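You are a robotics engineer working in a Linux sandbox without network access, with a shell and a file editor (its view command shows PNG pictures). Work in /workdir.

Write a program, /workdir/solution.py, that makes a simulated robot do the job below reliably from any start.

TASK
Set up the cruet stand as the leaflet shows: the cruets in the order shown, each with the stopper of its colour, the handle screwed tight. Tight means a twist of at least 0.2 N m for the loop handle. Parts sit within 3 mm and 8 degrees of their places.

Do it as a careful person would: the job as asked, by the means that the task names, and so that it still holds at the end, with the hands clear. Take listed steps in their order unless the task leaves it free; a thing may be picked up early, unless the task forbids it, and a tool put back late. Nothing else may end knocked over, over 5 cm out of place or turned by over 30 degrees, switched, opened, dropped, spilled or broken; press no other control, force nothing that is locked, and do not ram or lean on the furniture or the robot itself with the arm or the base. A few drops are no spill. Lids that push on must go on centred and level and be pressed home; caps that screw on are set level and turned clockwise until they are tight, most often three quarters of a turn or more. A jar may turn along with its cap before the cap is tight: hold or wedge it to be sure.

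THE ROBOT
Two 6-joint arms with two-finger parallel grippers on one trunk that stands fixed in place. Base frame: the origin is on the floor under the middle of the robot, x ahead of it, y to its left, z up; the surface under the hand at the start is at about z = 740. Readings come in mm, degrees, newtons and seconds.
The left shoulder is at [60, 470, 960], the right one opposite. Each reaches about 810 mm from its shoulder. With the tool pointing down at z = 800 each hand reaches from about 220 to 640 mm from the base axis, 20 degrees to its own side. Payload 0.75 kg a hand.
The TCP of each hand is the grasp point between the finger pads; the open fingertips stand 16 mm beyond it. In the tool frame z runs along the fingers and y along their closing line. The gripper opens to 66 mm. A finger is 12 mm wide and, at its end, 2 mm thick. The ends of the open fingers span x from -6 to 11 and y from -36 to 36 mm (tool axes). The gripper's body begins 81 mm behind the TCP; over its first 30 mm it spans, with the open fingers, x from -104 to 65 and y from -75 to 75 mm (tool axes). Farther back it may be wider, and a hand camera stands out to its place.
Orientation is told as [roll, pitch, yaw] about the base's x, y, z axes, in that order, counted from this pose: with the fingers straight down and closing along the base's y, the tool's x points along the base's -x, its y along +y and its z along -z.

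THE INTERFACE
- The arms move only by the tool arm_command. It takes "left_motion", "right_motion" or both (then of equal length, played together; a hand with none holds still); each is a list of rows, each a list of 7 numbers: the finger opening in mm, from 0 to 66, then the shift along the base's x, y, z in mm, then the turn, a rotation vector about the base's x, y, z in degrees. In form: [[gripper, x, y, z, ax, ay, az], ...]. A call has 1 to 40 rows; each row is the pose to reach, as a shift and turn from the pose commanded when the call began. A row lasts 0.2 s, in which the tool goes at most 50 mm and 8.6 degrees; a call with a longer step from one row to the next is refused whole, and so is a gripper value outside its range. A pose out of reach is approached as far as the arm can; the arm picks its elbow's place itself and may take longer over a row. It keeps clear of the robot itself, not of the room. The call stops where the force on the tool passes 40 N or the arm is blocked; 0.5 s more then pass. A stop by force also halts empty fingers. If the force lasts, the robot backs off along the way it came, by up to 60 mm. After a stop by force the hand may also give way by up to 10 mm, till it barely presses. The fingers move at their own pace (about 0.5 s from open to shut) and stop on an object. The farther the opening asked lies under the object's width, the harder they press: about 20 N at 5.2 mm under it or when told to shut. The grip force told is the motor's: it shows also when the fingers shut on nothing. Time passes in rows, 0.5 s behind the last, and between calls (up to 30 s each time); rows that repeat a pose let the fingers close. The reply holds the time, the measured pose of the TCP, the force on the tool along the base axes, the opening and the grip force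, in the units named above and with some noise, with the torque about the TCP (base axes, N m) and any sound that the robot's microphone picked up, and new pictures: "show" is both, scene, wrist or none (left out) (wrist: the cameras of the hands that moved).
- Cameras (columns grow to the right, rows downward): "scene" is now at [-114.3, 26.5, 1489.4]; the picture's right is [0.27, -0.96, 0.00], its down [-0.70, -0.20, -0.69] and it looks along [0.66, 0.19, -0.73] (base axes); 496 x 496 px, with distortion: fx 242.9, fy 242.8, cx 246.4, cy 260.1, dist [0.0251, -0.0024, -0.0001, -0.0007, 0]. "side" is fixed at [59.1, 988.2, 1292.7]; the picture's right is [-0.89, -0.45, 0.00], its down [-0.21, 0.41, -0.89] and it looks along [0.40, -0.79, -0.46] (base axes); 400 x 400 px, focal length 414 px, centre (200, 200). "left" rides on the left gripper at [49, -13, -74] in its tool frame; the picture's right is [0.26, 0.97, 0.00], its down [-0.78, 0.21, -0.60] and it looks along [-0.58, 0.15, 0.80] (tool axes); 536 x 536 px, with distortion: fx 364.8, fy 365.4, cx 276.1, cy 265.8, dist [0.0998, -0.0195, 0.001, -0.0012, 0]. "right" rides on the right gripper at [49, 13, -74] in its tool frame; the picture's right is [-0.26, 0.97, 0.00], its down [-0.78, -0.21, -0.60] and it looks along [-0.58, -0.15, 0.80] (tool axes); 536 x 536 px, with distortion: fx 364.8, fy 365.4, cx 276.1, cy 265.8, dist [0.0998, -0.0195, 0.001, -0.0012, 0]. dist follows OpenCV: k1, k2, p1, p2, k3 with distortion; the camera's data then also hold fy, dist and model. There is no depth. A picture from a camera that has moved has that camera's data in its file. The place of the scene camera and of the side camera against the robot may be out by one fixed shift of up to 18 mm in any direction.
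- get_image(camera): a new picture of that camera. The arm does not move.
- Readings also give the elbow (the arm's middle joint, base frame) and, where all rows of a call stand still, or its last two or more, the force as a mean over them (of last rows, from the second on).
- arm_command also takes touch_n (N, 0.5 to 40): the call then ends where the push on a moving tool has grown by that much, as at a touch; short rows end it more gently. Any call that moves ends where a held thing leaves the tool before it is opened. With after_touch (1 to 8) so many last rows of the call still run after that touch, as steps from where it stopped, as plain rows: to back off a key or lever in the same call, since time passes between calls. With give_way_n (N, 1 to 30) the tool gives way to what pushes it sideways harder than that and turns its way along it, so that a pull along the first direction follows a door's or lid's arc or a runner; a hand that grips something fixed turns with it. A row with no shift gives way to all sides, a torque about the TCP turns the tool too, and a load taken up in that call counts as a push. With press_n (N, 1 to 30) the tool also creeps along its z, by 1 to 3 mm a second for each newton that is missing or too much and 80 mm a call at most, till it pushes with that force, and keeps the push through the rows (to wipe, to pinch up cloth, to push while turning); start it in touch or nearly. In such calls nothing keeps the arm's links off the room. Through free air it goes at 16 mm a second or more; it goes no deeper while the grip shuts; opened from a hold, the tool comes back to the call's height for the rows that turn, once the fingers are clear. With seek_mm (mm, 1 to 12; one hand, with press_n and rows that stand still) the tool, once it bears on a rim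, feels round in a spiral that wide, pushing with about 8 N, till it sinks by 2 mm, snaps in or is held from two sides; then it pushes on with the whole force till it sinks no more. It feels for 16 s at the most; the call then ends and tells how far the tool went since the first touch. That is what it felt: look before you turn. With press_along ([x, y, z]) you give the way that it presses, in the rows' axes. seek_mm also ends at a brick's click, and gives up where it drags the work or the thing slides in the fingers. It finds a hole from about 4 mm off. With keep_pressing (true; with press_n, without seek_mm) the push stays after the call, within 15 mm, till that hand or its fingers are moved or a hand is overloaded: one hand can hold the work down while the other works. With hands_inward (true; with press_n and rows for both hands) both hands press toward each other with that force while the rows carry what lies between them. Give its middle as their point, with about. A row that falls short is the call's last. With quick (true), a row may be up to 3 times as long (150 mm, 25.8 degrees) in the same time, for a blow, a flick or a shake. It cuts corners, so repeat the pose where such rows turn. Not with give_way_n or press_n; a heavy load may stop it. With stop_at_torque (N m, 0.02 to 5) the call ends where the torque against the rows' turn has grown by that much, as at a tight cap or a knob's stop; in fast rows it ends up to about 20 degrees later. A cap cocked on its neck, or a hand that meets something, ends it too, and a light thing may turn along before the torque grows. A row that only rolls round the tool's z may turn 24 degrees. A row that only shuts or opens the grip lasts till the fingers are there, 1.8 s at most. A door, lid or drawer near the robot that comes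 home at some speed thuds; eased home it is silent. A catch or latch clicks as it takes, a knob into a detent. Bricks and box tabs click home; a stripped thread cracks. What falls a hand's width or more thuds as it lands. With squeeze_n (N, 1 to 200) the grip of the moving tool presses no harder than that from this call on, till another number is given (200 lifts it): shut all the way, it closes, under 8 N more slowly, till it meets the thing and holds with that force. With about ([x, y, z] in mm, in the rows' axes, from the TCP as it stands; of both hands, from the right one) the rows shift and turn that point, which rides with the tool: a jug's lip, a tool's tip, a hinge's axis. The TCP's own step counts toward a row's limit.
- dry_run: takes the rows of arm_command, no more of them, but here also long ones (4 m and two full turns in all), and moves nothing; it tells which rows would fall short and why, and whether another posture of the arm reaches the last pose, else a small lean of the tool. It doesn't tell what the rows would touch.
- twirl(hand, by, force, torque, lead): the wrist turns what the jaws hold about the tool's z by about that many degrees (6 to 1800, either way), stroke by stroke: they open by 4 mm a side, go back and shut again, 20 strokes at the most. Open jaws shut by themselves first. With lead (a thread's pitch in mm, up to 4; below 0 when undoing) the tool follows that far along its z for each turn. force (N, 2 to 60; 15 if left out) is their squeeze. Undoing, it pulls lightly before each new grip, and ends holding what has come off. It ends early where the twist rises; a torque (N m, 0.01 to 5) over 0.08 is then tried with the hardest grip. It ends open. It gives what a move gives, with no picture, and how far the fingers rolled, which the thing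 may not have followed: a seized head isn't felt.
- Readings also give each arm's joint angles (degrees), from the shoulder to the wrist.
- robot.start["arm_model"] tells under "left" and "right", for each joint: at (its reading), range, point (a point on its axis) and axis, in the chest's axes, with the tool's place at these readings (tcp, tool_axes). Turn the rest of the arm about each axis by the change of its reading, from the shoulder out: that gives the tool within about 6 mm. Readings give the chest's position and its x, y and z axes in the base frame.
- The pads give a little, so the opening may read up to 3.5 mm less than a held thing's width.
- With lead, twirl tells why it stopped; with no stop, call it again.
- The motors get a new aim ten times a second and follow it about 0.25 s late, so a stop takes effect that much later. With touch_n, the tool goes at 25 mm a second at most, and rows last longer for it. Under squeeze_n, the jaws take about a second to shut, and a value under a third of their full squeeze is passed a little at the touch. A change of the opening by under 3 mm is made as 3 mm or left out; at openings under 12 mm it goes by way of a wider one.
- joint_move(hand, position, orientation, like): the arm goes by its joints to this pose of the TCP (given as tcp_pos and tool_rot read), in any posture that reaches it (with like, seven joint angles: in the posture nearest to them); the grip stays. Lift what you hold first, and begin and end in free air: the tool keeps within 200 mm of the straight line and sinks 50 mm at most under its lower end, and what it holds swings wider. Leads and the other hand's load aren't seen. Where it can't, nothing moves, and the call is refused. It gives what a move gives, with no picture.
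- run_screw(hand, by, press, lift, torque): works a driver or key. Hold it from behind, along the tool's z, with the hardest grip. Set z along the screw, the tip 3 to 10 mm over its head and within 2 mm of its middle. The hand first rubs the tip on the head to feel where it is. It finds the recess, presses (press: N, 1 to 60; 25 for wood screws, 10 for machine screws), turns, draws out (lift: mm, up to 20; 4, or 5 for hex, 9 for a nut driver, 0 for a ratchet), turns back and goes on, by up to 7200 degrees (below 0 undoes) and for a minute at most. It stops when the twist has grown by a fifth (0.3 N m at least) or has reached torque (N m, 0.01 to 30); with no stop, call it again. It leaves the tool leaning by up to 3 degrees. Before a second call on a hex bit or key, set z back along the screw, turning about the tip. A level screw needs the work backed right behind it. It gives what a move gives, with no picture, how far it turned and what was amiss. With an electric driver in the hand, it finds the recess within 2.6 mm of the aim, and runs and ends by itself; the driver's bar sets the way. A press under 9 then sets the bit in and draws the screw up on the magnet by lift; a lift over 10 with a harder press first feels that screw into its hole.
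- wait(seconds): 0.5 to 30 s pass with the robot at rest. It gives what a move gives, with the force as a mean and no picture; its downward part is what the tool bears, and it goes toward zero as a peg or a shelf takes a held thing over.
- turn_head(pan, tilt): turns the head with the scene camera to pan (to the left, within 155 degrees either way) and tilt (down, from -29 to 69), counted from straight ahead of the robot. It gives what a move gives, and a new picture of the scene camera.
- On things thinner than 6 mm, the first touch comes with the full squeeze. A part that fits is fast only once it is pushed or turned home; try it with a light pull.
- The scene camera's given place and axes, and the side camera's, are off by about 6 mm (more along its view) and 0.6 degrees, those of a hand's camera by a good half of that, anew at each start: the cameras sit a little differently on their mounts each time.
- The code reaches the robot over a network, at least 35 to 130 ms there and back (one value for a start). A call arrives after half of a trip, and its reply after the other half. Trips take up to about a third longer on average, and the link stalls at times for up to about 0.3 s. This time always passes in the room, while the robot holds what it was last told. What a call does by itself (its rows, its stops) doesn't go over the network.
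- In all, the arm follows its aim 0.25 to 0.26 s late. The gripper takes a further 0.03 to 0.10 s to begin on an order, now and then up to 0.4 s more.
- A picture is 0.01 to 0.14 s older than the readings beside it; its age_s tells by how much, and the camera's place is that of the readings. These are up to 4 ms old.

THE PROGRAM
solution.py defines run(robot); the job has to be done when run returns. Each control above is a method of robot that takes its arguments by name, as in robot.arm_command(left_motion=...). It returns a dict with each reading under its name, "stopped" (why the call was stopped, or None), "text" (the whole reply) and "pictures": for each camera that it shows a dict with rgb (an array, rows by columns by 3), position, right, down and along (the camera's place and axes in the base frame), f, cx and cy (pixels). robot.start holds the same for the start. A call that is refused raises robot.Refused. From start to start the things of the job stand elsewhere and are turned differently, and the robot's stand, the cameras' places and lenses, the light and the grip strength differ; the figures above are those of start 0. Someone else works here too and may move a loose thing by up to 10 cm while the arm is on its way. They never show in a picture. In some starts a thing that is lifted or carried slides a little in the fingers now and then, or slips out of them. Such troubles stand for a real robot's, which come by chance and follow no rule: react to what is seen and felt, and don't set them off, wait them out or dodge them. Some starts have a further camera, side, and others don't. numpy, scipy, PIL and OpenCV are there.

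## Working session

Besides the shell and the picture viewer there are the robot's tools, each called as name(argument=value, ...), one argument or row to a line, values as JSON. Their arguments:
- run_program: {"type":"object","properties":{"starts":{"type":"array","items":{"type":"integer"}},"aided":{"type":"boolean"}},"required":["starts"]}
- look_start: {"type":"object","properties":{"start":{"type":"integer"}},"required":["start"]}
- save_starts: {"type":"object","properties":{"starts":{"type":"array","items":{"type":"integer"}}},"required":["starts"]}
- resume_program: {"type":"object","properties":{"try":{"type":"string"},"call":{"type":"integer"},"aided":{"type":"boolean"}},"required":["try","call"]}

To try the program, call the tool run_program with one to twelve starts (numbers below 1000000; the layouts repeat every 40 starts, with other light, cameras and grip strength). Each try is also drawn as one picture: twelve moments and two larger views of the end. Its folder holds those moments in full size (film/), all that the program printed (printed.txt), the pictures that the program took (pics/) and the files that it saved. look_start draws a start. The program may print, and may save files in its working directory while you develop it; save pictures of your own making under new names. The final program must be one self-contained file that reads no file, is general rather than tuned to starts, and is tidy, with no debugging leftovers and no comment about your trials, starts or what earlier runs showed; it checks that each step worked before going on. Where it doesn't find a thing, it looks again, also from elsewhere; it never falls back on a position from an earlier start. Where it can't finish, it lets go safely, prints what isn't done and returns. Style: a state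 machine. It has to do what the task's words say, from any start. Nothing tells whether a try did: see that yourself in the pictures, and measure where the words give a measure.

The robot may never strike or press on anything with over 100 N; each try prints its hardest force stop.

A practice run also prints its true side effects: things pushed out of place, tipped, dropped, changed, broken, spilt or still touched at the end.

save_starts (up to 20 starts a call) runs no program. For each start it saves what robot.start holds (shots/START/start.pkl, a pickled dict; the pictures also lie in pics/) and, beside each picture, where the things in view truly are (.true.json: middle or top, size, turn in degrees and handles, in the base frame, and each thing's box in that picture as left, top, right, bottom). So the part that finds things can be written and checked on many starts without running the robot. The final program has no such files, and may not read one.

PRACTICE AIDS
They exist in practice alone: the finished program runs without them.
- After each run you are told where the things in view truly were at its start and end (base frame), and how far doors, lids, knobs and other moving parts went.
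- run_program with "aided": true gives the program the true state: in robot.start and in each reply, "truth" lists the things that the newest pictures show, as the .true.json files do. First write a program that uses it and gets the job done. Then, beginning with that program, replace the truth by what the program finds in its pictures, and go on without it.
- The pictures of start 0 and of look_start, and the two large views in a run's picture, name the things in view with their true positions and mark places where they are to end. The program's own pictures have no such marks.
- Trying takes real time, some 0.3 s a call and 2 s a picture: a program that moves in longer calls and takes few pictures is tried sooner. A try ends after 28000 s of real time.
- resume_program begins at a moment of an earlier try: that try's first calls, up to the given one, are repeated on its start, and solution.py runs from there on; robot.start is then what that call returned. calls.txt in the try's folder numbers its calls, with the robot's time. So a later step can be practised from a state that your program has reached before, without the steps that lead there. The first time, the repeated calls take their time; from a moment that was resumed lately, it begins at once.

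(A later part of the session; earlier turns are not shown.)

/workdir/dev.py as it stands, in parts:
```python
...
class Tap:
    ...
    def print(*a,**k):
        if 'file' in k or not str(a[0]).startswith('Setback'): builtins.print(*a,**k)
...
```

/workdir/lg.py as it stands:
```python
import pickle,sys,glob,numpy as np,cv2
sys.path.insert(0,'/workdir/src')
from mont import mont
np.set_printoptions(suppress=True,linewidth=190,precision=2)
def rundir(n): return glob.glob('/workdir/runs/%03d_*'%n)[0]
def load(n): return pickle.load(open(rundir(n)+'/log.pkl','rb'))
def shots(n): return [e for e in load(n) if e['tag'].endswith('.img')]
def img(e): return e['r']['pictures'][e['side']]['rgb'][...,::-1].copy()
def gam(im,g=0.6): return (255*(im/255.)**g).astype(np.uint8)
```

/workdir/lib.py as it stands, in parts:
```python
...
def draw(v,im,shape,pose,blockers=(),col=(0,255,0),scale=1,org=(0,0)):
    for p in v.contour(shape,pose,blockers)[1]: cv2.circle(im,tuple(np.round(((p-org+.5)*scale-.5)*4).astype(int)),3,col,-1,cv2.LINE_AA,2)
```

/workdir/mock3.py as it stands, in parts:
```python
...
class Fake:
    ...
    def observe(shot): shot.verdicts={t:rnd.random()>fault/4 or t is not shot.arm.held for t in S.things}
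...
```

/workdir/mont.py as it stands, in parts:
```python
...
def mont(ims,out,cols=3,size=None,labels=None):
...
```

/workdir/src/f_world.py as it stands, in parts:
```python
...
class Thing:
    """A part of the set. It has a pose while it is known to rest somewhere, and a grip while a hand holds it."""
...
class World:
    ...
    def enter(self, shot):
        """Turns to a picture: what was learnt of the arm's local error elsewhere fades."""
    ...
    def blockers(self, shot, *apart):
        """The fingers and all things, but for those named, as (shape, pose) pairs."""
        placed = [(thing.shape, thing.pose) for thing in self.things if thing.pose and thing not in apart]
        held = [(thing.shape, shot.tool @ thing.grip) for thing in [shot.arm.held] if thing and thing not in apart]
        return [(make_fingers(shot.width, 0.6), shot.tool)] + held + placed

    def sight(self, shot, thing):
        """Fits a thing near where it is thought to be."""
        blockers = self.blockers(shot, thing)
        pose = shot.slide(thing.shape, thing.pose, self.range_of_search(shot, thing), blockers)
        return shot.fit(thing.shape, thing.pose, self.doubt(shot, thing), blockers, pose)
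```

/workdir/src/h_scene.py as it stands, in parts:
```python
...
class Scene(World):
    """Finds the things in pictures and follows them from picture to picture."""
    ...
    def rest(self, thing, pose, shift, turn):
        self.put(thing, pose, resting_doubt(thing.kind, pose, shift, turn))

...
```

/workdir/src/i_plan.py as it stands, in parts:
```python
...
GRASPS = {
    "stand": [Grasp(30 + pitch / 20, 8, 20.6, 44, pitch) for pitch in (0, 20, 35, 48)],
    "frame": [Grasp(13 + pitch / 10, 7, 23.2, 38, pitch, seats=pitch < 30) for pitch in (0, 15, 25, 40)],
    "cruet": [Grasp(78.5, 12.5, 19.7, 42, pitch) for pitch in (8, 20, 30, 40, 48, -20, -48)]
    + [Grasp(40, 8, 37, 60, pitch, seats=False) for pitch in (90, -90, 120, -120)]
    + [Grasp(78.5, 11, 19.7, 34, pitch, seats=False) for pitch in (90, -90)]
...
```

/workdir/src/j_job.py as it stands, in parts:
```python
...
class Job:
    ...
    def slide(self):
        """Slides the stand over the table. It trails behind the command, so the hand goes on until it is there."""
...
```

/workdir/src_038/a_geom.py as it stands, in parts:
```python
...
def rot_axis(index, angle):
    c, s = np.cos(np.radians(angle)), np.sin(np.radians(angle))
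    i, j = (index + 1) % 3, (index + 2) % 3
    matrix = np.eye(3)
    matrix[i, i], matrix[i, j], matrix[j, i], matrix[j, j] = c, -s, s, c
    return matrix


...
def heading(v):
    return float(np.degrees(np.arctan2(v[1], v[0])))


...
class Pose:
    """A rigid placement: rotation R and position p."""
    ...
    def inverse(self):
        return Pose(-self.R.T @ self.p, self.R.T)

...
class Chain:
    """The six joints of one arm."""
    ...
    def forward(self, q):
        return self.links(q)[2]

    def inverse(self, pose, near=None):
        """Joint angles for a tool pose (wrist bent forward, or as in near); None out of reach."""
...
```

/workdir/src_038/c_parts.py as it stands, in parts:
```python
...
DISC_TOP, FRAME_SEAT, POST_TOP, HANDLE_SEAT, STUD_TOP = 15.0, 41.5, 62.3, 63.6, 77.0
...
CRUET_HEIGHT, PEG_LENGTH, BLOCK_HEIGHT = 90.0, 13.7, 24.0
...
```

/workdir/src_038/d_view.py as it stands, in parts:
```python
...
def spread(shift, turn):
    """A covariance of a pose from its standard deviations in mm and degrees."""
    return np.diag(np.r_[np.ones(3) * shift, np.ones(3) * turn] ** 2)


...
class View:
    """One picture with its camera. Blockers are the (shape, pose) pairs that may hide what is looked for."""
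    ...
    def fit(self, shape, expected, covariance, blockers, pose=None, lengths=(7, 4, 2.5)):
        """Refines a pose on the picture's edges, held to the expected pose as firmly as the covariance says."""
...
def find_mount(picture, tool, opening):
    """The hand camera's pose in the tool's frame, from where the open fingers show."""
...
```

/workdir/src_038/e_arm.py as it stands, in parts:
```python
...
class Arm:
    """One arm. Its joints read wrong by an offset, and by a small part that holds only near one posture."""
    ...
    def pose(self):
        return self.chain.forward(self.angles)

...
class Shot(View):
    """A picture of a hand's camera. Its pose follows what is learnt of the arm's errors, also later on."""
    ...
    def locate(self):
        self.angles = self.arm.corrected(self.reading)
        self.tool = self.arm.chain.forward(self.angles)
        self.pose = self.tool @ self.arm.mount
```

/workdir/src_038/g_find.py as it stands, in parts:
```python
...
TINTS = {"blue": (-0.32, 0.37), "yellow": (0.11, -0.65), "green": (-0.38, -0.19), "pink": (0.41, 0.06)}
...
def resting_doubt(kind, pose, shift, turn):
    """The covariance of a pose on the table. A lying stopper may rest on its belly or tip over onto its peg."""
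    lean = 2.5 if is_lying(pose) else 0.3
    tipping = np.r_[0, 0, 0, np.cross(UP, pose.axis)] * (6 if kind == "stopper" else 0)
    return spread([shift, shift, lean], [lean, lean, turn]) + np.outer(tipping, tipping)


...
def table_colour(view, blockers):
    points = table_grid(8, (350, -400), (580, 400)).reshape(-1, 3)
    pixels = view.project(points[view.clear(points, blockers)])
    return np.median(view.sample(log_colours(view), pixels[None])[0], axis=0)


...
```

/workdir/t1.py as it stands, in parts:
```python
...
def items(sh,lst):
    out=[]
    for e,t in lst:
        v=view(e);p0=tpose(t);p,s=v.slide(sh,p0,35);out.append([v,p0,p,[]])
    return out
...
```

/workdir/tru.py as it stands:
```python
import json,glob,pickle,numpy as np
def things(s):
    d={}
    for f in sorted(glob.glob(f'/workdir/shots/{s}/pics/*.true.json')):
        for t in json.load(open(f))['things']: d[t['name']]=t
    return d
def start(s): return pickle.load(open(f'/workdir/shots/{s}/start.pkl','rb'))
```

View /workdir/v/a.jpg

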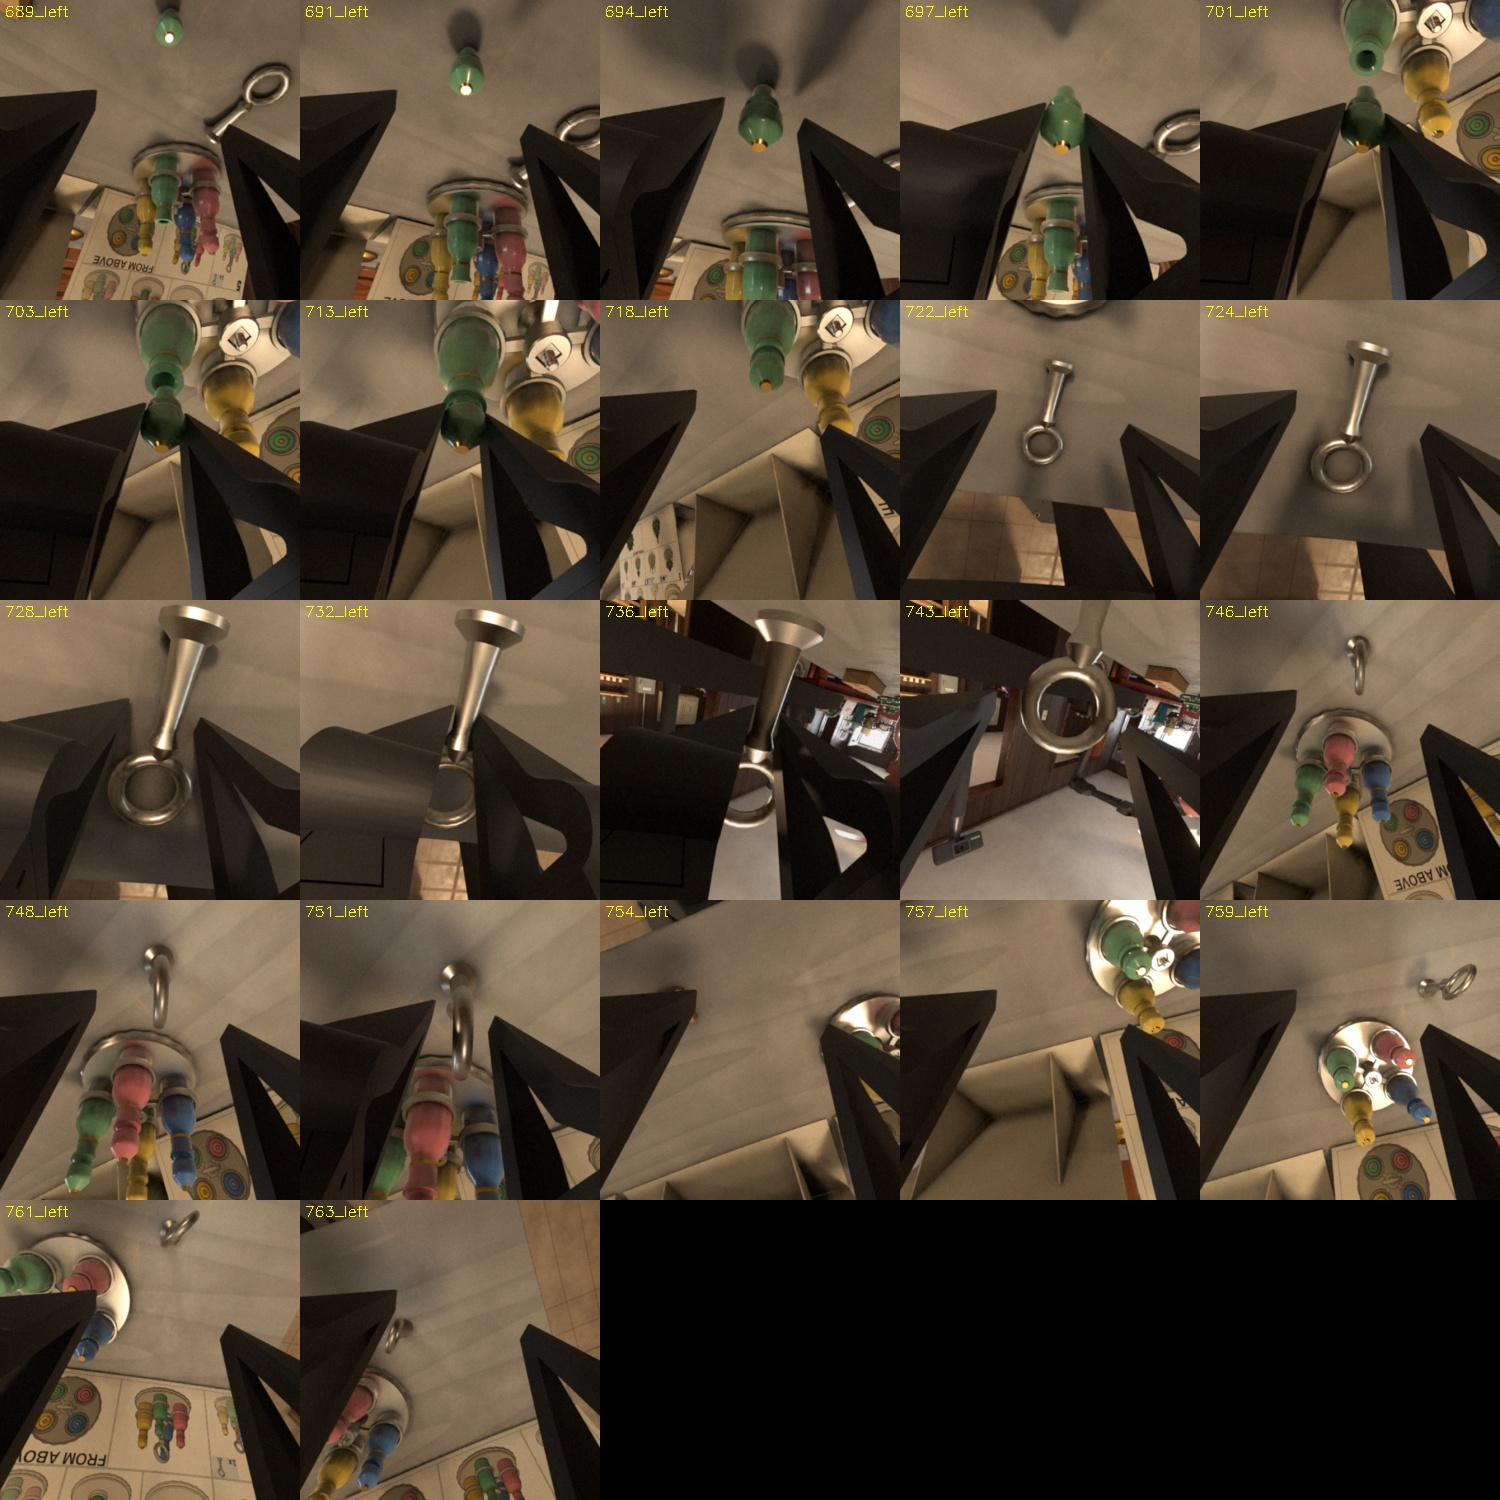

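```bash
cd /workdir && cp solution.py final_043.py && rm -rf src_043 && cp -r src src_043 && cat dev.py && cat replay.py && cat tr.sh sm.sh && cat src/f_world.py && cat src/c_parts.py | sed -n 25,80p
```

```text
import pickle, time, traceback
np.set_printoptions(suppress=True,precision=1,linewidth=200)
TN={'stand':'cruet stand','frame':'ring frame','handle':'loop handle','block':'drilled stopper block'}
def fmt(x):
    if isinstance(x,Thing): return x.name
    if isinstance(x,(float,np.floating)): return '%.2f'%x
    if isinstance(x,tuple): return '('+' '.join(map(fmt,x))+')'
    return str(x)[:70]
class Tap:
    def __init__(s,robot): s.robot=robot; s.start=robot.start; s.Refused=robot.Refused; s.n=0; s.pics=0; s.clock=0; s.calls=[]; s.truth={t['name']:t for t in robot.start.get('truth',[])}
    def __getattr__(s,n):
        def f(**k):
            r=getattr(s.robot,n)(**k); s.n+=1; s.pics+=len(r.get('pictures') or {}); s.clock=r['clock']
            s.truth.update({t['name']:t for t in r.get('truth',[])})
            s.calls.append((n,k,{a:b for a,b in r.items() if a not in('pictures',)}))
            return r
        return f
def run(robot):
    for side in('left','right'):
        if side not in robot.start.get('pictures',{}): robot.start['pictures']=dict(robot.start.get('pictures',{}),**robot.get_image(camera=side)['pictures'])
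    tap=Tap(robot); out=open('trace.txt','w'); views=[]; t0=time.time()
    def say(*a): print('%d/%d'%(tap.n,tap.pics),*map(fmt,a),file=out,flush=True)
    def tr(t):
        x=tap.truth.get(TN.get(t.kind,t.name)); return x and 'T%s y%s t%s z%s'%([int(v) for v in x['centre'][:2]],int(x['yaw']),x['tilt'],int(x['foot_top_z'][0]))
    class J(Job):
        def step(s,name,state):
            m=s.move; s.name=name
            if s.name=='approach': say('== MOVE',m.thing,m.arm.side,m.grasp.pitch,m.spin,'cost',m.cost,'from',m.thing.middle,'lying' if is_lying(m.thing.pose) else '','to',m.destination and m.destination.p,m.destination and is_lying(m.destination),tr(m.thing))
            elif s.name!='choose': say('--',s.name,tr(m.thing) if m else '')
            if name=='grip': say('   grip',m.thing,s.arm.pose.inverse()(m.tool().p))
            try: return state(s)
            except Setback as e: say('!! SETBACK',e); raise
            except Exception: say('!! CRASH'); print(traceback.format_exc(),file=out); s.crashes=getattr(s,'crashes',0)+1; s.setbacks+=10*(s.crashes>2); print('CRASH',traceback.format_exc()[-150:]); raise
            finally:
                if s.name in('insert','set_down','slide','tighten'): say('   after',tr(m.thing),m.thing.pose and m.thing.middle,m.thing.seated,'stand',tr(s.stand),s.stand.pose and (s.stand.pose.p,heading(s.stand.pose.R[:,0])))
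        def press_down(s,*a):
            t=s.arm.held; off=lambda:(s.arm.pose@t.grip).p-s.seat(t).p
            b=off() if s.name=='insert' else None
            Job.press_down(s,*a)
            if b is not None: say('   press',t,b,off())
        def turn_handle(s,*a,**k):
            r=Job.turn_handle(s,*a,**k); say('   turn',s.turned,bool(r),s.twist(),s.arm.width); return r
    for name in 'survey choose study_post approach withdraw grip slide carry set_down insert screw regrip tighten inspect recover finish'.split():
        setattr(J,name,lambda s,name=name:s.step(name,getattr(Job,name)))
    def wrap_(cls,name,after):
        f=getattr(cls,name)
        def g(*a,**k):
            before=[(x.pose,x.grip) for x in a if isinstance(x,Thing)]; r=f(*a,**k); after(r,before,*a); return r
        setattr(cls,name,g)
    wrap_(Scene,'find',lambda r,b,sc,t,shots:say('   find',t,r and (t.pose.p,is_lying(t.pose))))
    wrap_(Scene,'seek',lambda r,b,sc,shot,t:say('   sought' if t.pose else '   lost',t))
    wrap_(Scene,'follow',lambda r,b,sc,shot,t:r is False and norm(t.middle-shot.pose.p)<300 and say('   missed',t))
    wrap_(Scene,'follow_held',lambda r,b,sc,shot:r or say('   missed held',shot.arm.held))
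    wrap_(Scene,'check_stance',lambda r,b,sc,shot,t:b[0][0] is not t.pose and say('   stance',t,angle_between(t.pose.axis,UP),t.pose.p))
    wrap_(Arm,'feel_for_hole',lambda r,b,arm:say('   felt',arm.pose.p))
    global print
    import builtins
    def print(*a,**k):
        if 'file' in k or not str(a[0]).startswith('Setback'): builtins.print(*a,**k)
    job=J(tap); say('mounts',*[a.mount.p for a in job.arms])
    take=Arm.take_picture
    def take_picture(arm):
        shot=take(arm); shot.index=tap.n; shot.cam={k:v for k,v in arm.reply['pictures'][arm.side].items() if k!='rgb'}; return shot
    Arm.take_picture=take_picture
    obs=job.scene.observe
    def observe(shot):
        obs(shot); P=lambda p:(p.p,p.R); h=shot.arm.held
        views.append(dict(n=shot.index,tag=job.name,side=shot.arm.side,pic=shot.cam,q=shot.reading,mount=P(shot.arm.mount),table=job.scene.table_colour[shot.arm],cam=P(shot.pose),tool=P(shot.tool),w=shot.width,held=h and h.name,truth=dict(tap.truth),
            poses={t.name:P(t.pose or shot.tool@t.grip) for t in job.scene.things if t.pose or t is h}))
    job.scene.observe=observe
    try: job.run()
    except Exception: traceback.print_exc(); say(traceback.format_exc()[-300:])
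    finally:
        sc=job.scene; pickle.dump(dict(views=views,calls=tap.calls,maps=(sc.clutter,sc.on_table,sc.leaflets,sc.wall)),open('log.pkl','wb'))
        print('calls',tap.n,'pics',tap.pics,'clock',round(tap.clock),'real',round(time.time()-t0),'moves',job.moves,'surveys',job.surveys)
from vw import *
class FakeRobot:
    class Refused(Exception): pass
    def __init__(s,G,run):
        s.start=dict(G['calls'][0][2]); 
    def joint_move(s,**k): raise s.Refused()
def survey_shots(run,first=0,count=10):
    """Fresh arms and the shots of a survey of a dev run."""
    G=LOG(run); ds=[d for d in G['views'] if d['tag']=='survey'][first:first+count]; arms={}
    for side in('left','right'):
        d=next(d for d in G['views'] if d['side']==side)
        arm=Arm.__new__(Arm); arm.side=side; arm.chain=Chain(side); arm.mount=Pose(*d['mount']); arm.reading=arm.anchor=d['q']; arm.width=66.; arm.local=np.zeros(6); arm.offset=np.zeros(6); arm.held=None; arms[side]=arm
    shots=[]
    for d in ds:
        arm=arms[d['side']]; arm.reading=d['q']; arm.width=d['w']; shots.append(Shot(arm,picture(G,d))); shots[-1].n=d['n']
    truth={}
    for d in ds: truth.update(d['truth'])
    return G,arms,shots,truth
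def new_scene(arms,shots):
    things=[Thing('cruet',c) for c in TINTS]+[Thing(k) for k in('stand','frame','block')]+[Thing('stopper',c) for c in TINTS]+[Thing('handle')]
    sc=Scene(list(arms.values()),things)
    for arm in arms.values(): sc.table_colour[arm]=np.median([table_colour(s,sc.blockers(s)) for s in shots if s.arm is arm],axis=0)
    return sc
TN={'stand':'cruet stand','frame':'ring frame','handle':'loop handle','block':'drilled stopper block'}
#!/bin/bash
# tr.sh RUN from to : trace lines between two call numbers
awk -F'[/ ]' -v a=${2:-0} -v b=${3:-99999} '$1>=a && $1<=b' runs/$1/trace.txt | cut -c1-${W:-190}
#!/bin/bash
# sm.sh RUNPREFIX : the notable lines of each trace
for d in runs/$1_*; do echo "#### $d"; grep -E "SETBACK|CRASH|lost|sought|felt|-- withdraw|-- survey" $d/trace.txt | tail -n +2 | cut -c1-${W:-130}; done


# ---------------------------------------------------------------- what is known of the things and the arms' errors

JOINT_OFFSETS = np.array([0.8, 0.8, 0.9, 2.5, 1.3, 1.5])
LOCAL_ERRORS = np.array([0.12, 0.2, 0.2, 0.25, 0.25, 0.3])


class Thing:
    """A part of the set. It has a pose while it is known to rest somewhere, and a grip while a hand holds it."""

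    def __init__(self, kind, colour=None):
        self.kind, self.colour, self.shape = kind, colour, SHAPES[kind]
        self.name = "%s %s" % (colour, kind) if colour else kind
        self.pose = self.grip = None
        self.seated, self.false_places, self.failed_holds = False, [], collections.Counter()

    @property
    def middle(self):
        return self.pose(self.shape.middle)


class World:
    """A Kalman filter over the poses of the things and the joint errors of both arms."""

    def __init__(self, arms, things):
        self.arms, self.things = arms, things
        self.block = {arm: np.arange(12) + 12 * k for k, arm in enumerate(arms)}
        self.block.update({thing: np.arange(6) + 12 * len(arms) + 6 * k for k, thing in enumerate(things)})
        arm_errors = np.tile(np.r_[JOINT_OFFSETS, LOCAL_ERRORS], len(arms))
        self.covariance = np.diag(np.r_[arm_errors, np.ones(6 * len(things))] ** 2)

    def put(self, thing, pose, covariance):
        block = self.block[thing]
        self.covariance[block], self.covariance[:, block] = 0, 0
        self.covariance[np.ix_(block, block)] = covariance
        thing.pose = pose

    def loosen(self, things, shift, turn, height=0.0):
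        """These things may have slid together over the table."""
        rates = np.zeros((len(self.covariance), 3))
        for thing in things:
            x, y, _ = np.radians(turn) * (thing.middle - things[0].pose.p)
            rates[self.block[thing][[0, 1, 5]]] = [[shift, 0, -y], [0, shift, x], [0, 0, turn]]
            self.covariance[self.block[thing][2], self.block[thing][2]] += height ** 2
        self.covariance += rates @ rates.T

    def enter(self, shot):
        """Turns to a picture: what was learnt of the arm's local error elsewhere fades."""
        arm = shot.arm
        block, kept = self.block[arm][6:], arm.memory(shot.reading)
        self.covariance[block] *= kept
        self.covariance[:, block] *= kept
        self.covariance[block, block] += (1 - kept ** 2) * LOCAL_ERRORS ** 2
        arm.local, arm.anchor = arm.local * kept, shot.reading
        shot.locate()

    def rates(self, shot, thing):
        """How each error moves the thing as the camera sees it."""
        points, axes, _ = shot.arm.chain.links(shot.angles)
        joints = np.r_[np.radians(np.cross(axes, thing.middle - points)).T, axes.T]
        rates = np.zeros((6, len(self.covariance)))
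        rates[:, self.block[shot.arm]], rates[:, self.block[thing]] = np.tile(-joints, 2), np.eye(6)
        return rates

    def doubt(self, shot, thing):
        rates = self.rates(shot, thing)
        return rates @ self.covariance @ rates.T + spread(0.5, 0.5)

    def range_of_search(self, shot, thing):
        return 3 * np.sqrt(np.linalg.eigvalsh(self.doubt(shot, thing)[:3, :3])[-1])

    def learn(self, shot, thing, sighting):
        """Takes a sighting in, unless it is at odds with what is known."""
        sight = sighting.pose(thing.shape.middle) - shot.pose.p
        noise = np.linalg.inv(sighting.information + np.linalg.inv(spread(30, 30)))
        miss = pose_change(thing.pose, sighting.pose, thing.shape) + noise @ sighting.pull
        noise += spread(0.15 + 0.001 * norm(sight), 0.5)
        noise[:3, :3] += np.outer(sight, sight) * (0.008 + 0.4 / thing.shape.area ** 0.5 * norm(sight) / 200) ** 2
        rates = self.rates(shot, thing)
        weight = np.linalg.inv(rates @ self.covariance @ rates.T + noise)
        if miss @ weight @ miss > 30:
            return False
        gain = self.covariance @ rates.T @ weight
        change = gain @ miss
        self.covariance -= gain @ rates @ self.covariance
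        self.covariance = (self.covariance + self.covariance.T) / 2
        for arm in self.arms:
            arm.offset, arm.local = arm.offset + change[self.block[arm][:6]], arm.local + change[self.block[arm][6:]]
        for each in self.things:
            if each.pose:
                each.pose = changed_pose(each.pose, change[self.block[each]], each.shape)
        shot.locate()
        return True

    def blockers(self, shot, *apart):
        """The fingers and all things, but for those named, as (shape, pose) pairs."""
        placed = [(thing.shape, thing.pose) for thing in self.things if thing.pose and thing not in apart]
        held = [(thing.shape, shot.tool @ thing.grip) for thing in [shot.arm.held] if thing and thing not in apart]
        return [(make_fingers(shot.width, 0.6), shot.tool)] + held + placed

    def sight(self, shot, thing):
        """Fits a thing near where it is thought to be."""
        blockers = self.blockers(shot, thing)
        pose = shot.slide(thing.shape, thing.pose, self.range_of_search(shot, thing), blockers)
        return shot.fit(thing.shape, thing.pose, self.doubt(shot, thing), blockers, pose)
        Lathe([(0, 0), (72.3, 0), (73.4, 12.6), (72.2, DISC_TOP), (0, DISC_TOP)], [2, 3], spacing=4),
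        Lathe([(0, DISC_TOP), (13, DISC_TOP), (8, 20.8), (8, 38.4), (11.1, 39.4), (11.1, FRAME_SEAT), (0, FRAME_SEAT)],
              [1, 5], spacing=2),
        Lathe([(0, POST_TOP), (2.6, POST_TOP), (2.6, 76.4), (2, STUD_TOP), (0, STUD_TOP)], spacing=1.5)], 40)


def make_frame():
    ring = [(19.8, 0), (23.5, 0), (23.5, RING_HEIGHT), (21, RING_HEIGHT), (19.8, 6.7)]
    hub = [(0, 0), (11.6, 0), (11.6, 21.4), (11, HUB_HEIGHT), (0, HUB_HEIGHT)]
    return Shape([Lathe(ring, [2, 3], Pose(centre), spacing=3) for centre in RINGS]
                 + [Lathe(hub, [3], spacing=2), Wire(loop_of(square(10.1, HUB_HEIGHT + 0.01)))], 10)


def make_cruet():
    return Shape([Lathe([(0, 0), (16.8, 0), (18.6, 2.7), (18.6, 51.7), (16.6, 60.4), (9.9, 69.3), (9.8, 73.5),
                         (9.8, 84.9), (11.2, 88), (11.2, CRUET_HEIGHT), (7.1, CRUET_HEIGHT), (6, 88.8), (6, 70),
                         (0, 70)], [9, 11], spacing=2)], 50)


def make_stopper():
    return Shape([Lathe([(0, 0), (4.5, 0), (5.3, 1.3), (5.3, PEG_LENGTH), (8.7, PEG_LENGTH), (8.7, 15.7), (5.4, 16.6),
                         (10.2, 20.8), (10.2, 31), (4, 38), (2.9, 39.5), (0, 39.5)], [9, 10], spacing=1.2)], 20)


def make_handle():
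    angles = np.arange(16) * np.pi / 8
    stem = [(3, 0), (13.9, 0), (13.9, 3.1), (7.3, 8.1), (5, 45.1), (7.9, 52.2), (4.2, 59.6), (0, 59.6),
            (0, 12), (3, 12)]
    tube = np.c_[LOOP_RADIUS + LOOP_TUBE * np.cos(angles), LOOP_TUBE * np.sin(angles)]
    return Shape([Lathe(stem, [0, 1, 2, 3], spacing=2),
                  Lathe(tube, place=Pose([0, 0, LOOP_CENTRE], rot_axis(1, 90)), spacing=2)], 50)


def make_block():
    return Shape([make_box(square(1, 0) * [200, 45, 1], square(1, BLOCK_HEIGHT) * [200, 45, 1], 3.0)], 12)


SHAPES = {"stand": make_stand(POST_ANY_WAY), "frame": make_frame(), "cruet": make_cruet(), "stopper": make_stopper(),
          "handle": make_handle(), "block": make_block()}

FINGER_TIP = np.array([[8.8, -0.15, 16], [-1.2, -0.15, 16], [8.8, 1.35, 16], [-1.2, 1.35, 16]])
FINGER_BACK = np.array([[24, 5.35, -45], [-22.1, 5.35, -45], [21.3, 27.15, -45], [-22.1, 27.15, -45]])


def make_fingers(opening, swell=0.0):
    """The two wedges in the tool's frame, grown by swell on every side."""
    grow = swell * np.array([[1, -1, 1], [-1, -1, 1], [1, 1, 1], [-1, 1, 1]])
    wedges = []
    for side in (1, -1):
        tip, back = ((corners + grow + [0, opening / 2, 0]) * [1, side, 1] for corners in (FINGER_TIP, FINGER_BACK))
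        drawn = [(tip[0], tip[1]), (tip[1], back[1]), (tip[2], tip[2] + 0.6 * (back[2] - tip[2]))]
        wedges.append(Convex(np.r_[tip, tip + 1.5 * (back - tip)], drawn))
    return Shape(wedges, 0)
```

```bash
cd /workdir && ./build.sh dev.py && cat vw.py && cat runs/043_start518/pics/751_left.json && sed -n 60,80p src/d_view.py >/dev/null; grep -n "class Shot" -A22 src/*.py
```

```text
from lib import *
import sys,os
def LOG(run):
    G=pickle.load(open('/workdir/runs/%s/log.pkl'%run,'rb')); fs=sorted([f for f in glob.glob('/workdir/runs/%s/pics/*.png'%run) if not os.path.basename(f).startswith('000')],key=lambda f:int(os.path.basename(f).split('_')[0]))
    ns=[i for i,(n,k,r) in enumerate(G['calls'],1) if k.get('show')]; assert len(ns)==len(fs),(len(ns),len(fs))
    G['file']=dict(zip(ns,fs)); G['by']={d['n']:d for d in G['views']}; return G
def picture(G,d): return dict(d['pic'],rgb=cv2.imread(G['file'][d['n']])[...,::-1].copy())
def mkview(G,d): return View(picture(G,d),Pose(*d['cam']))
def overlay(G,d,size=536,marks=True):
    v=mkview(G,d); im=gam(v.rgb[...,::-1].copy(),.8); sc=size/536; im=cv2.resize(im,None,fx=sc,fy=sc,interpolation=cv2.INTER_CUBIC if sc>1 else cv2.INTER_AREA)
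    items=[(SHAPES[k.split()[-1]],Pose(*p)) for k,p in d['poses'].items()]; F=(make_fingers(d['w'],.6),Pose(*d['tool']))
    if marks:
        for s,p in items: draw(v,im,s,p,[F]+[o for o in items if o[1] is not p],scale=sc)
    return im
def rebuild(G,d,prev=None):
    """A Scene and Shot as at view d, with the poses of view prev (default d)."""
    arm=Arm.__new__(Arm); arm.side=d['side']; arm.chain=Chain(arm.side); arm.mount=Pose(*d['mount']); arm.reading=arm.anchor=d['q']; arm.width=d['w']; arm.local=np.zeros(6); arm.held=None
    arm.offset=arm.chain.inverse(Pose(*d['tool']),d['q'])-d['q']
    things={}
    for k,p in (prev or d)['poses'].items():
        w=k.split(); t=things[k]=Thing(w[-1],w[0] if len(w)>1 else None); t.pose=Pose(*p)
    sc=Scene([arm],list(things.values())); sc.table_colour[arm]=d['table']; sc.wall=G['maps'][3]; sc.clutter,sc.on_table,sc.leaflets=G['maps'][:3]
    sc.covariance[:6,:6]*=.02
    for t in things.values(): sc.rest(t,t.pose,1.5,2)
    shot=Shot(arm,picture(G,d))
    if d['held']: t=arm.held=things[d['held']]; t.grip=shot.tool.inverse()@Pose(*d['poses'][d['held']]); t.pose=None
    return sc,shot,things
if __name__=='__main__':
    G=LOG(sys.argv[1]); a,b=int(sys.argv[2]),int(sys.argv[3]); size=int(sys.argv[4]) if len(sys.argv)>4 else 450
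    ds=[d for d in G['views'] if a<=d['n']<=b]
    mont([overlay(G,d,size,len(sys.argv)<=5) for d in ds],'v/a.jpg',min(len(ds),max(1,1400//size)),None,['%d %s'%(d['n'],d['tag']) for d in ds])
{"position": [366.7, 360.0, 897.5], "right": [0.6865, 0.7271, 0.006], "down": [0.5622, -0.5359, 0.6298], "along": [0.4611, -0.429, -0.7767], "f": 364.8, "cx": 276.1, "cy": 265.8, "fy": 365.4, "dist": [0.0998, -0.0195, 0.001, -0.0012, 0], "model": "radial", "age_s": 0.024}src/e_arm.py:193:class Shot(View):
src/e_arm.py-194-    """A picture of a hand's camera. Its pose follows what is learnt of the arm's errors, also later on."""
src/e_arm.py-195-
src/e_arm.py-196-    def __init__(self, arm, picture):
src/e_arm.py-197-        super().__init__(picture)
src/e_arm.py-198-        self.arm, self.reading, self.width = arm, arm.reading, arm.width
src/e_arm.py-199-        self.tints, self.verdicts, self.shows_stand = None, {}, False
src/e_arm.py-200-        self.locate()
src/e_arm.py-201-
src/e_arm.py-202-    def locate(self):
src/e_arm.py-203-        self.angles = self.arm.corrected(self.reading)
src/e_arm.py-204-        self.tool = self.arm.chain.forward(self.angles)
src/e_arm.py-205-        self.pose = self.tool @ self.arm.mount
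```

run_program(
  starts=[518],
  aided=true,
)

```text
start 518: the program ran to its end; ended at 1129 s after 636 calls; force stops 0; side effects: none; picture: runs/044_start518/film.png
truly, at the start (base frame, mm): cruet stand middle [507.0, 87.0, 778.0], turned -85.0 degrees; ring frame middle [487.0, 402.0, 751.0], turned -60.0 degrees; pink cruet middle [552.0, -169.0, 785.0], turned -134.0 degrees; pink stopper middle [523.0, -104.0, 759.0], turned 172.0 degrees; green cruet middle [344.0, 20.0, 785.0], turned 87.0 degrees; green stopper middle [287.0, -217.0, 759.0], turned -107.0 degrees; yellow cruet middle [574.0, -275.0, 785.0], turned 120.0 degrees; yellow stopper middle [400.0, -60.0, 759.0], turned 37.0 degrees; blue cruet middle [374.0, -282.0, 785.0], turned 62.0 degrees; blue stopper middle [342.0, 93.0, 759.0], turned 90.0 degrees; loop handle middle [342.0, 194.0, 749.0], turned -93.0 degrees; drilled stopper block middle [345.0, -125.0, 752.0], turned -90.0 degrees; large tree tier middle [450.0, -440.0, 770.0], turned -79.0 degrees; candelabra leaflet middle [726.0, -99.0, 873.0], turned 90.0 degrees; medium tree tier middle [360.0, -600.0, 769.0], turned -79.0 degrees; pointed tree top middle [510.0, -600.0, 771.0], turned -79.0 degrees
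truly, at the end (base frame, mm): cruet stand middle [480.0, 123.0, 778.0], turned -86.0 degrees; ring frame middle [480.0, 123.0, 793.0], turned -88.0 degrees; pink cruet middle [446.0, 155.0, 801.0], turned -55.0 degrees; pink stopper middle [446.0, 155.0, 851.0], turned 140.0 degrees; green cruet middle [448.0, 89.0, 801.0], turned 100.0 degrees; green stopper middle [448.0, 89.0, 851.0], turned 131.0 degrees; yellow cruet middle [514.0, 91.0, 801.0], turned -100.0 degrees; yellow stopper middle [513.0, 92.0, 851.0], turned -8.0 degrees; blue cruet middle [512.0, 157.0, 801.0], turned 29.0 degrees; blue stopper middle [512.0, 157.0, 851.0], turned 43.0 degrees; loop handle middle [480.0, 123.0, 855.0], turned 173.0 degrees; large tree tier middle [450.0, -440.0, 770.0], turned -79.0 degrees; medium tree tier middle [360.0, -600.0, 769.0], turned -79.0 degrees; pointed tree top middle [510.0, -600.0, 771.0], turned -79.0 degrees; tree leaflet middle [723.0, -531.0, 873.0], turned -90.0 degrees; cruet leaflet middle [731.0, 334.0, 873.0], turned -91.0 degrees
The handle took a twist of 0.45 N m.
The cruet stand is set up.
calls 636 pics 143 clock 1129 real 677 moves 19 surveys 1
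```

```bash
cd /workdir && cat lib.py && cat > off.py <<'EOF'
from vw import *
import json
def pic(run,name):
    d=json.load(open(f'runs/{run}/pics/{name}.json')); d['rgb']=cv2.imread(f'runs/{run}/pics/{name}.png')[...,::-1].copy(); return d
G=pickle.load(open('runs/044_start518/log.pkl','rb'))
NOM={}
for side in('left','right'):
    d=next(d for d in G['views'] if d['side']==side); NOM[side]=Chain(side).forward(d['q']).inverse()@View(dict(d['pic'],rgb=np.zeros((536,536,3),np.uint8))).pose
def make_arm(run,side):
    p=pic(run,'000_'+side); arm=Arm.__new__(Arm); arm.side=side; arm.chain=Chain(side); tool=View(p).pose@NOM[side].inverse()
    arm.mount=find_mount(p,tool,66.); arm.reading=arm.anchor=arm.chain.inverse(tool); arm.width=66.; arm.local=np.zeros(6); arm.offset=np.zeros(6); arm.held=None; return arm
def shot_of(run,arm,n,width=66.):
    p=pic(run,'%03d_%s'%(n,arm.side)); arm.reading=arm.chain.inverse(View(p).pose@NOM[arm.side].inverse()); arm.width=width; s=Shot(arm,p); s.n=n; return s
def show(sc,shots,size=500,extra=()):
    ims=[]
    for v in shots:
        v.locate(); im=gam(v.rgb[...,::-1].copy(),.8); k=size/536; im=cv2.resize(im,None,fx=k,fy=k,interpolation=cv2.INTER_CUBIC)
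        for t in sc.things:
            if t.pose: draw(v,im,t.shape,t.pose,sc.blockers(v,t),scale=k)
        ims.append(im)
    mont(ims,'v/a.jpg',min(len(ims),max(1,1500//size)),None,[str(s.n) for s in shots])
def scene518():
    run='043_start518'; arm=make_arm(run,'left'); right=make_arm(run,'right')
    things=[Thing('cruet',c) for c in TINTS]+[Thing(k) for k in('stand','frame','block')]+[Thing('stopper',c) for c in TINTS]+[Thing('handle')]
    sc=Scene([arm,right],things); T={t.name:t for t in things}; sc.wall=G['maps'][3]; sc.order=('blue','yellow','green','pink')
    survey=[shot_of(run,arm,n) for n in(754,757,759,761,763)]
    sc.table_colour[arm]=np.median([table_colour(s,sc.blockers(s)) for s in survey],axis=0)
    P={'pink':(468,240),'green':(477,174.5),'yellow':(542,183),'blue':(533,248)}
    def put(t,p,yaw=0): sc.put(t,Pose(p,rot_axis(2,yaw)),spread(.5,.5)); t.seated=t.kind!='stand'
    put(T['stand'],(505,211.5,740)); put(T['frame'],(505,211.5,740+FRAME_SEAT),-82)
    for c,p in P.items(): put(T[c+' cruet'],(*p,755)); put(T[c+' stopper'],(*p,755+90-PEG_LENGTH))
    return run,arm,right,sc,T,survey
EOF
cat > t60.py <<'EOF'
from off import *
run,arm,right,sc,T,survey=scene518()
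ss=[shot_of(run,arm,746),shot_of(run,arm,748),shot_of(run,arm,751,float(sys.argv[1]))]
print([ (g.pitch,g.opening) for g in GRASPS['handle']])
for s in survey+ss[:2]+survey: sc.observe(s); print(s.n,{t.name:v for t,v in s.verdicts.items()})
print(arm.offset)
h=T['handle']
for yaw in range(0,180,20):
    p=Pose((407,326,740),rot_axis(2,yaw)); print(yaw,[round(s.fit(h.shape,p,resting_doubt('handle',p,3,10),sc.blockers(s,h),s.slide(h.shape,p,6,sc.blockers(s,h))).match,2) for s in ss+survey])
sc.rest(h,Pose((407,326,740),rot_axis(2,-42)),2,5)
for s in ss:
    sc.enter(s); g=sc.sight(s,h); print(s.n,g.match,g.share,g.count,g.pose.p,heading(g.pose.R[:,0])); sc.observe(s); print(s.verdicts.get(h))
show(sc,ss+survey[2:])
EOF
python3 t60.py 44
```

```text
import glob as _g
for _f in sorted(_g.glob('/workdir/src/[a-z]_*.py')): exec(compile(open(_f).read(),_f,'exec'))
from lg import *
from tru import *
def tool_of(r,side): return Pose(r[side+'_tcp_pos'],Rotation.from_euler('xyz',r[side+'_tool_rot'],degrees=True).as_matrix()@TOOL_DOWN)
def draw(v,im,shape,pose,blockers=(),col=(0,255,0),scale=1,org=(0,0)):
    for p in v.contour(shape,pose,blockers)[1]: cv2.circle(im,tuple(np.round(((p-org+.5)*scale-.5)*4).astype(int)),3,col,-1,cv2.LINE_AA,2)
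[(0, 30), (96, 36), (-96, 36), (72, 36), (-72, 36), (120, 36), (-120, 36), (-138, 36), (52, 62), (-51, 62), (60, 62), (52, 66), (52, 66), (-51, 66), (-51, 66), (140, 66), (140, 66), (-140, 66), (-140, 66), (130, 66), (130, 66), (-130, 66), (-130, 66), (140, 66), (140, 66)]
754 {'green stopper': None, 'stand': None, 'green cruet': None, 'pink stopper': None, 'pink cruet': None, 'yellow stopper': None, 'yellow cruet': None, 'frame': None, 'blue cruet': None, 'blue stopper': None}
757 {'green stopper': True, 'green cruet': True, 'pink stopper': None, 'pink cruet': None, 'yellow stopper': True, 'yellow cruet': True, 'blue stopper': None, 'frame': True, 'blue cruet': None}
759 {'green stopper': True, 'pink stopper': True, 'green cruet': True, 'pink cruet': True, 'yellow stopper': True, 'blue stopper': True, 'yellow cruet': True, 'blue cruet': True, 'frame': True}
761 {'pink stopper': True, 'pink cruet': True, 'blue stopper': True, 'green stopper': None, 'blue cruet': True, 'green cruet': True, 'yellow stopper': None, 'frame': True, 'yellow cruet': None}
763 {'pink stopper': None, 'pink cruet': True, 'blue stopper': True, 'blue cruet': True, 'green stopper': None, 'green cruet': None, 'frame': True, 'yellow stopper': None, 'yellow cruet': True}
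746 {'pink stopper': True, 'pink cruet': True, 'blue stopper': True, 'blue cruet': True, 'green stopper': True, 'green cruet': True, 'frame': True, 'yellow cruet': True, 'yellow stopper': True}
748 {'pink cruet': True, 'pink stopper': True, 'blue cruet': True, 'blue stopper': True, 'green cruet': True, 'frame': True, 'green stopper': True, 'yellow cruet': True, 'yellow stopper': True}
754 {'green stopper': None, 'green cruet': None, 'pink stopper': None, 'pink cruet': None, 'yellow stopper': None, 'yellow cruet': None, 'frame': None, 'blue cruet': None, 'blue stopper': None}
757 {'green stopper': True, 'green cruet': True, 'pink stopper': None, 'pink cruet': None, 'yellow stopper': True, 'yellow cruet': True, 'blue stopper': None, 'frame': True, 'blue cruet': None}
759 {'green stopper': True, 'pink stopper': True, 'green cruet': True, 'pink cruet': True, 'yellow stopper': True, 'blue stopper': True, 'yellow cruet': True, 'blue cruet': True, 'frame': True}
761 {'pink stopper': True, 'pink cruet': True, 'blue stopper': True, 'green stopper': None, 'blue cruet': True, 'green cruet': True, 'yellow stopper': None, 'frame': True, 'yellow cruet': None}
763 {'pink stopper': None, 'pink cruet': True, 'blue stopper': True, 'blue cruet': True, 'green stopper': None, 'green cruet': None, 'frame': True, 'yellow stopper': None, 'yellow cruet': True}
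[-0.08  1.2  -1.6  -1.18  2.47  2.74]
0 [0.16, 0.16, 0.09, 0.0, 0.0, 0.2, 0.05, 0.2]
20 [0.21, 0.18, 0.16, 0.0, 0.0, 0.22, 0.13, 0.22]
40 [0.4, 0.38, 0.24, 0.0, 0.0, 0.4, 0.3, 0.38]
60 [0.3, 0.35, 0.19, 0.0, 0.0, 0.4, 0.32, 0.38]
80 [0.28, 0.25, 0.2, 0.0, 0.0, 0.2, 0.07, 0.17]
100 [0.19, 0.18, 0.13, 0.0, 0.0, 0.14, 0.05, 0.12]
120 [0.16, 0.15, 0.11, 0.0, 0.0, 0.07, 0.03, 0.1]
140 [0.14, 0.13, 0.11, 0.0, 0.0, 0.1, 0.03, 0.14]
160 [0.17, 0.13, 0.13, 0.0, 0.0, 0.18, 0.06, 0.16]
746 0.1275859773159027 1.0 212 [408.06 326.01 740.06] -43.40341908234986
FalseTraceback (most recent call last):
  File "/workdir/t60.py", line 12, in <module>
    sc.enter(s); g=sc.sight(s,h); print(s.n,g.match,g.share,g.count,g.pose.p,heading(g.pose.R[:,0])); sc.observe(s); print(s.verdicts.get(h))
                   ~~~~~~~~^^^^^
  File "/workdir/src/f_world.py", line 105, in sight
    pose = shot.slide(thing.shape, thing.pose, self.range_of_search(shot, thing), blockers)
                                               ~~~~~~~~~~~~~~~~~~~~^^^^^^^^^^^^^
  File "/workdir/src/f_world.py", line 71, in range_of_search
    return 3 * np.sqrt(np.linalg.eigvalsh(self.doubt(shot, thing)[:3, :3])[-1])
                                          ~~~~~~~~~~^^^^^^^^^^^^^
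  File "/workdir/src/f_world.py", line 67, in doubt
    rates = self.rates(shot, thing)
  File "/workdir/src/f_world.py", line 61, in rates
    joints = np.r_[np.radians(np.cross(axes, thing.middle - points)).T, axes.T]
                                             ^^^^^^^^^^^^
  File "/workdir/src/f_world.py", line 20, in middle
    return self.pose(self.shape.middle)
           ~~~~~~~~~^^^^^^^^^^^^^^^^^^^
TypeError: 'NoneType' object is not callable
```

```bash
cd /workdir && sed -i 's/rot_axis(2,-42)),2,5)/rot_axis(2,48)),2,5)/' t60.py && python3 t60.py 30 | tail -16
```

```text
[-0.08  1.2  -1.6  -1.18  2.47  2.74]
0 [0.16, 0.16, 0.09, 0.0, 0.0, 0.2, 0.05, 0.2]
20 [0.21, 0.18, 0.16, 0.0, 0.0, 0.22, 0.13, 0.22]
40 [0.4, 0.38, 0.24, 0.0, 0.0, 0.4, 0.3, 0.38]
60 [0.3, 0.35, 0.19, 0.0, 0.0, 0.4, 0.32, 0.38]
80 [0.28, 0.25, 0.19, 0.0, 0.0, 0.2, 0.07, 0.17]
100 [0.19, 0.18, 0.15, 0.0, 0.0, 0.14, 0.05, 0.12]
120 [0.16, 0.15, 0.13, 0.0, 0.0, 0.07, 0.03, 0.1]
140 [0.14, 0.13, 0.13, 0.0, 0.0, 0.1, 0.03, 0.14]
160 [0.17, 0.13, 0.11, 0.0, 0.0, 0.18, 0.06, 0.16]
746 0.4624055325984955 1.0 182 [408.18 325.96 739.79] 47.23682021421191
True
748 0.43831783533096313 1.0 176 [406.69 326.33 739.4 ] 48.04389072911236
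True
751 0.3434923589229584 1.0 174 [406.87 326.16 738.86] 47.83528675558322
True
```

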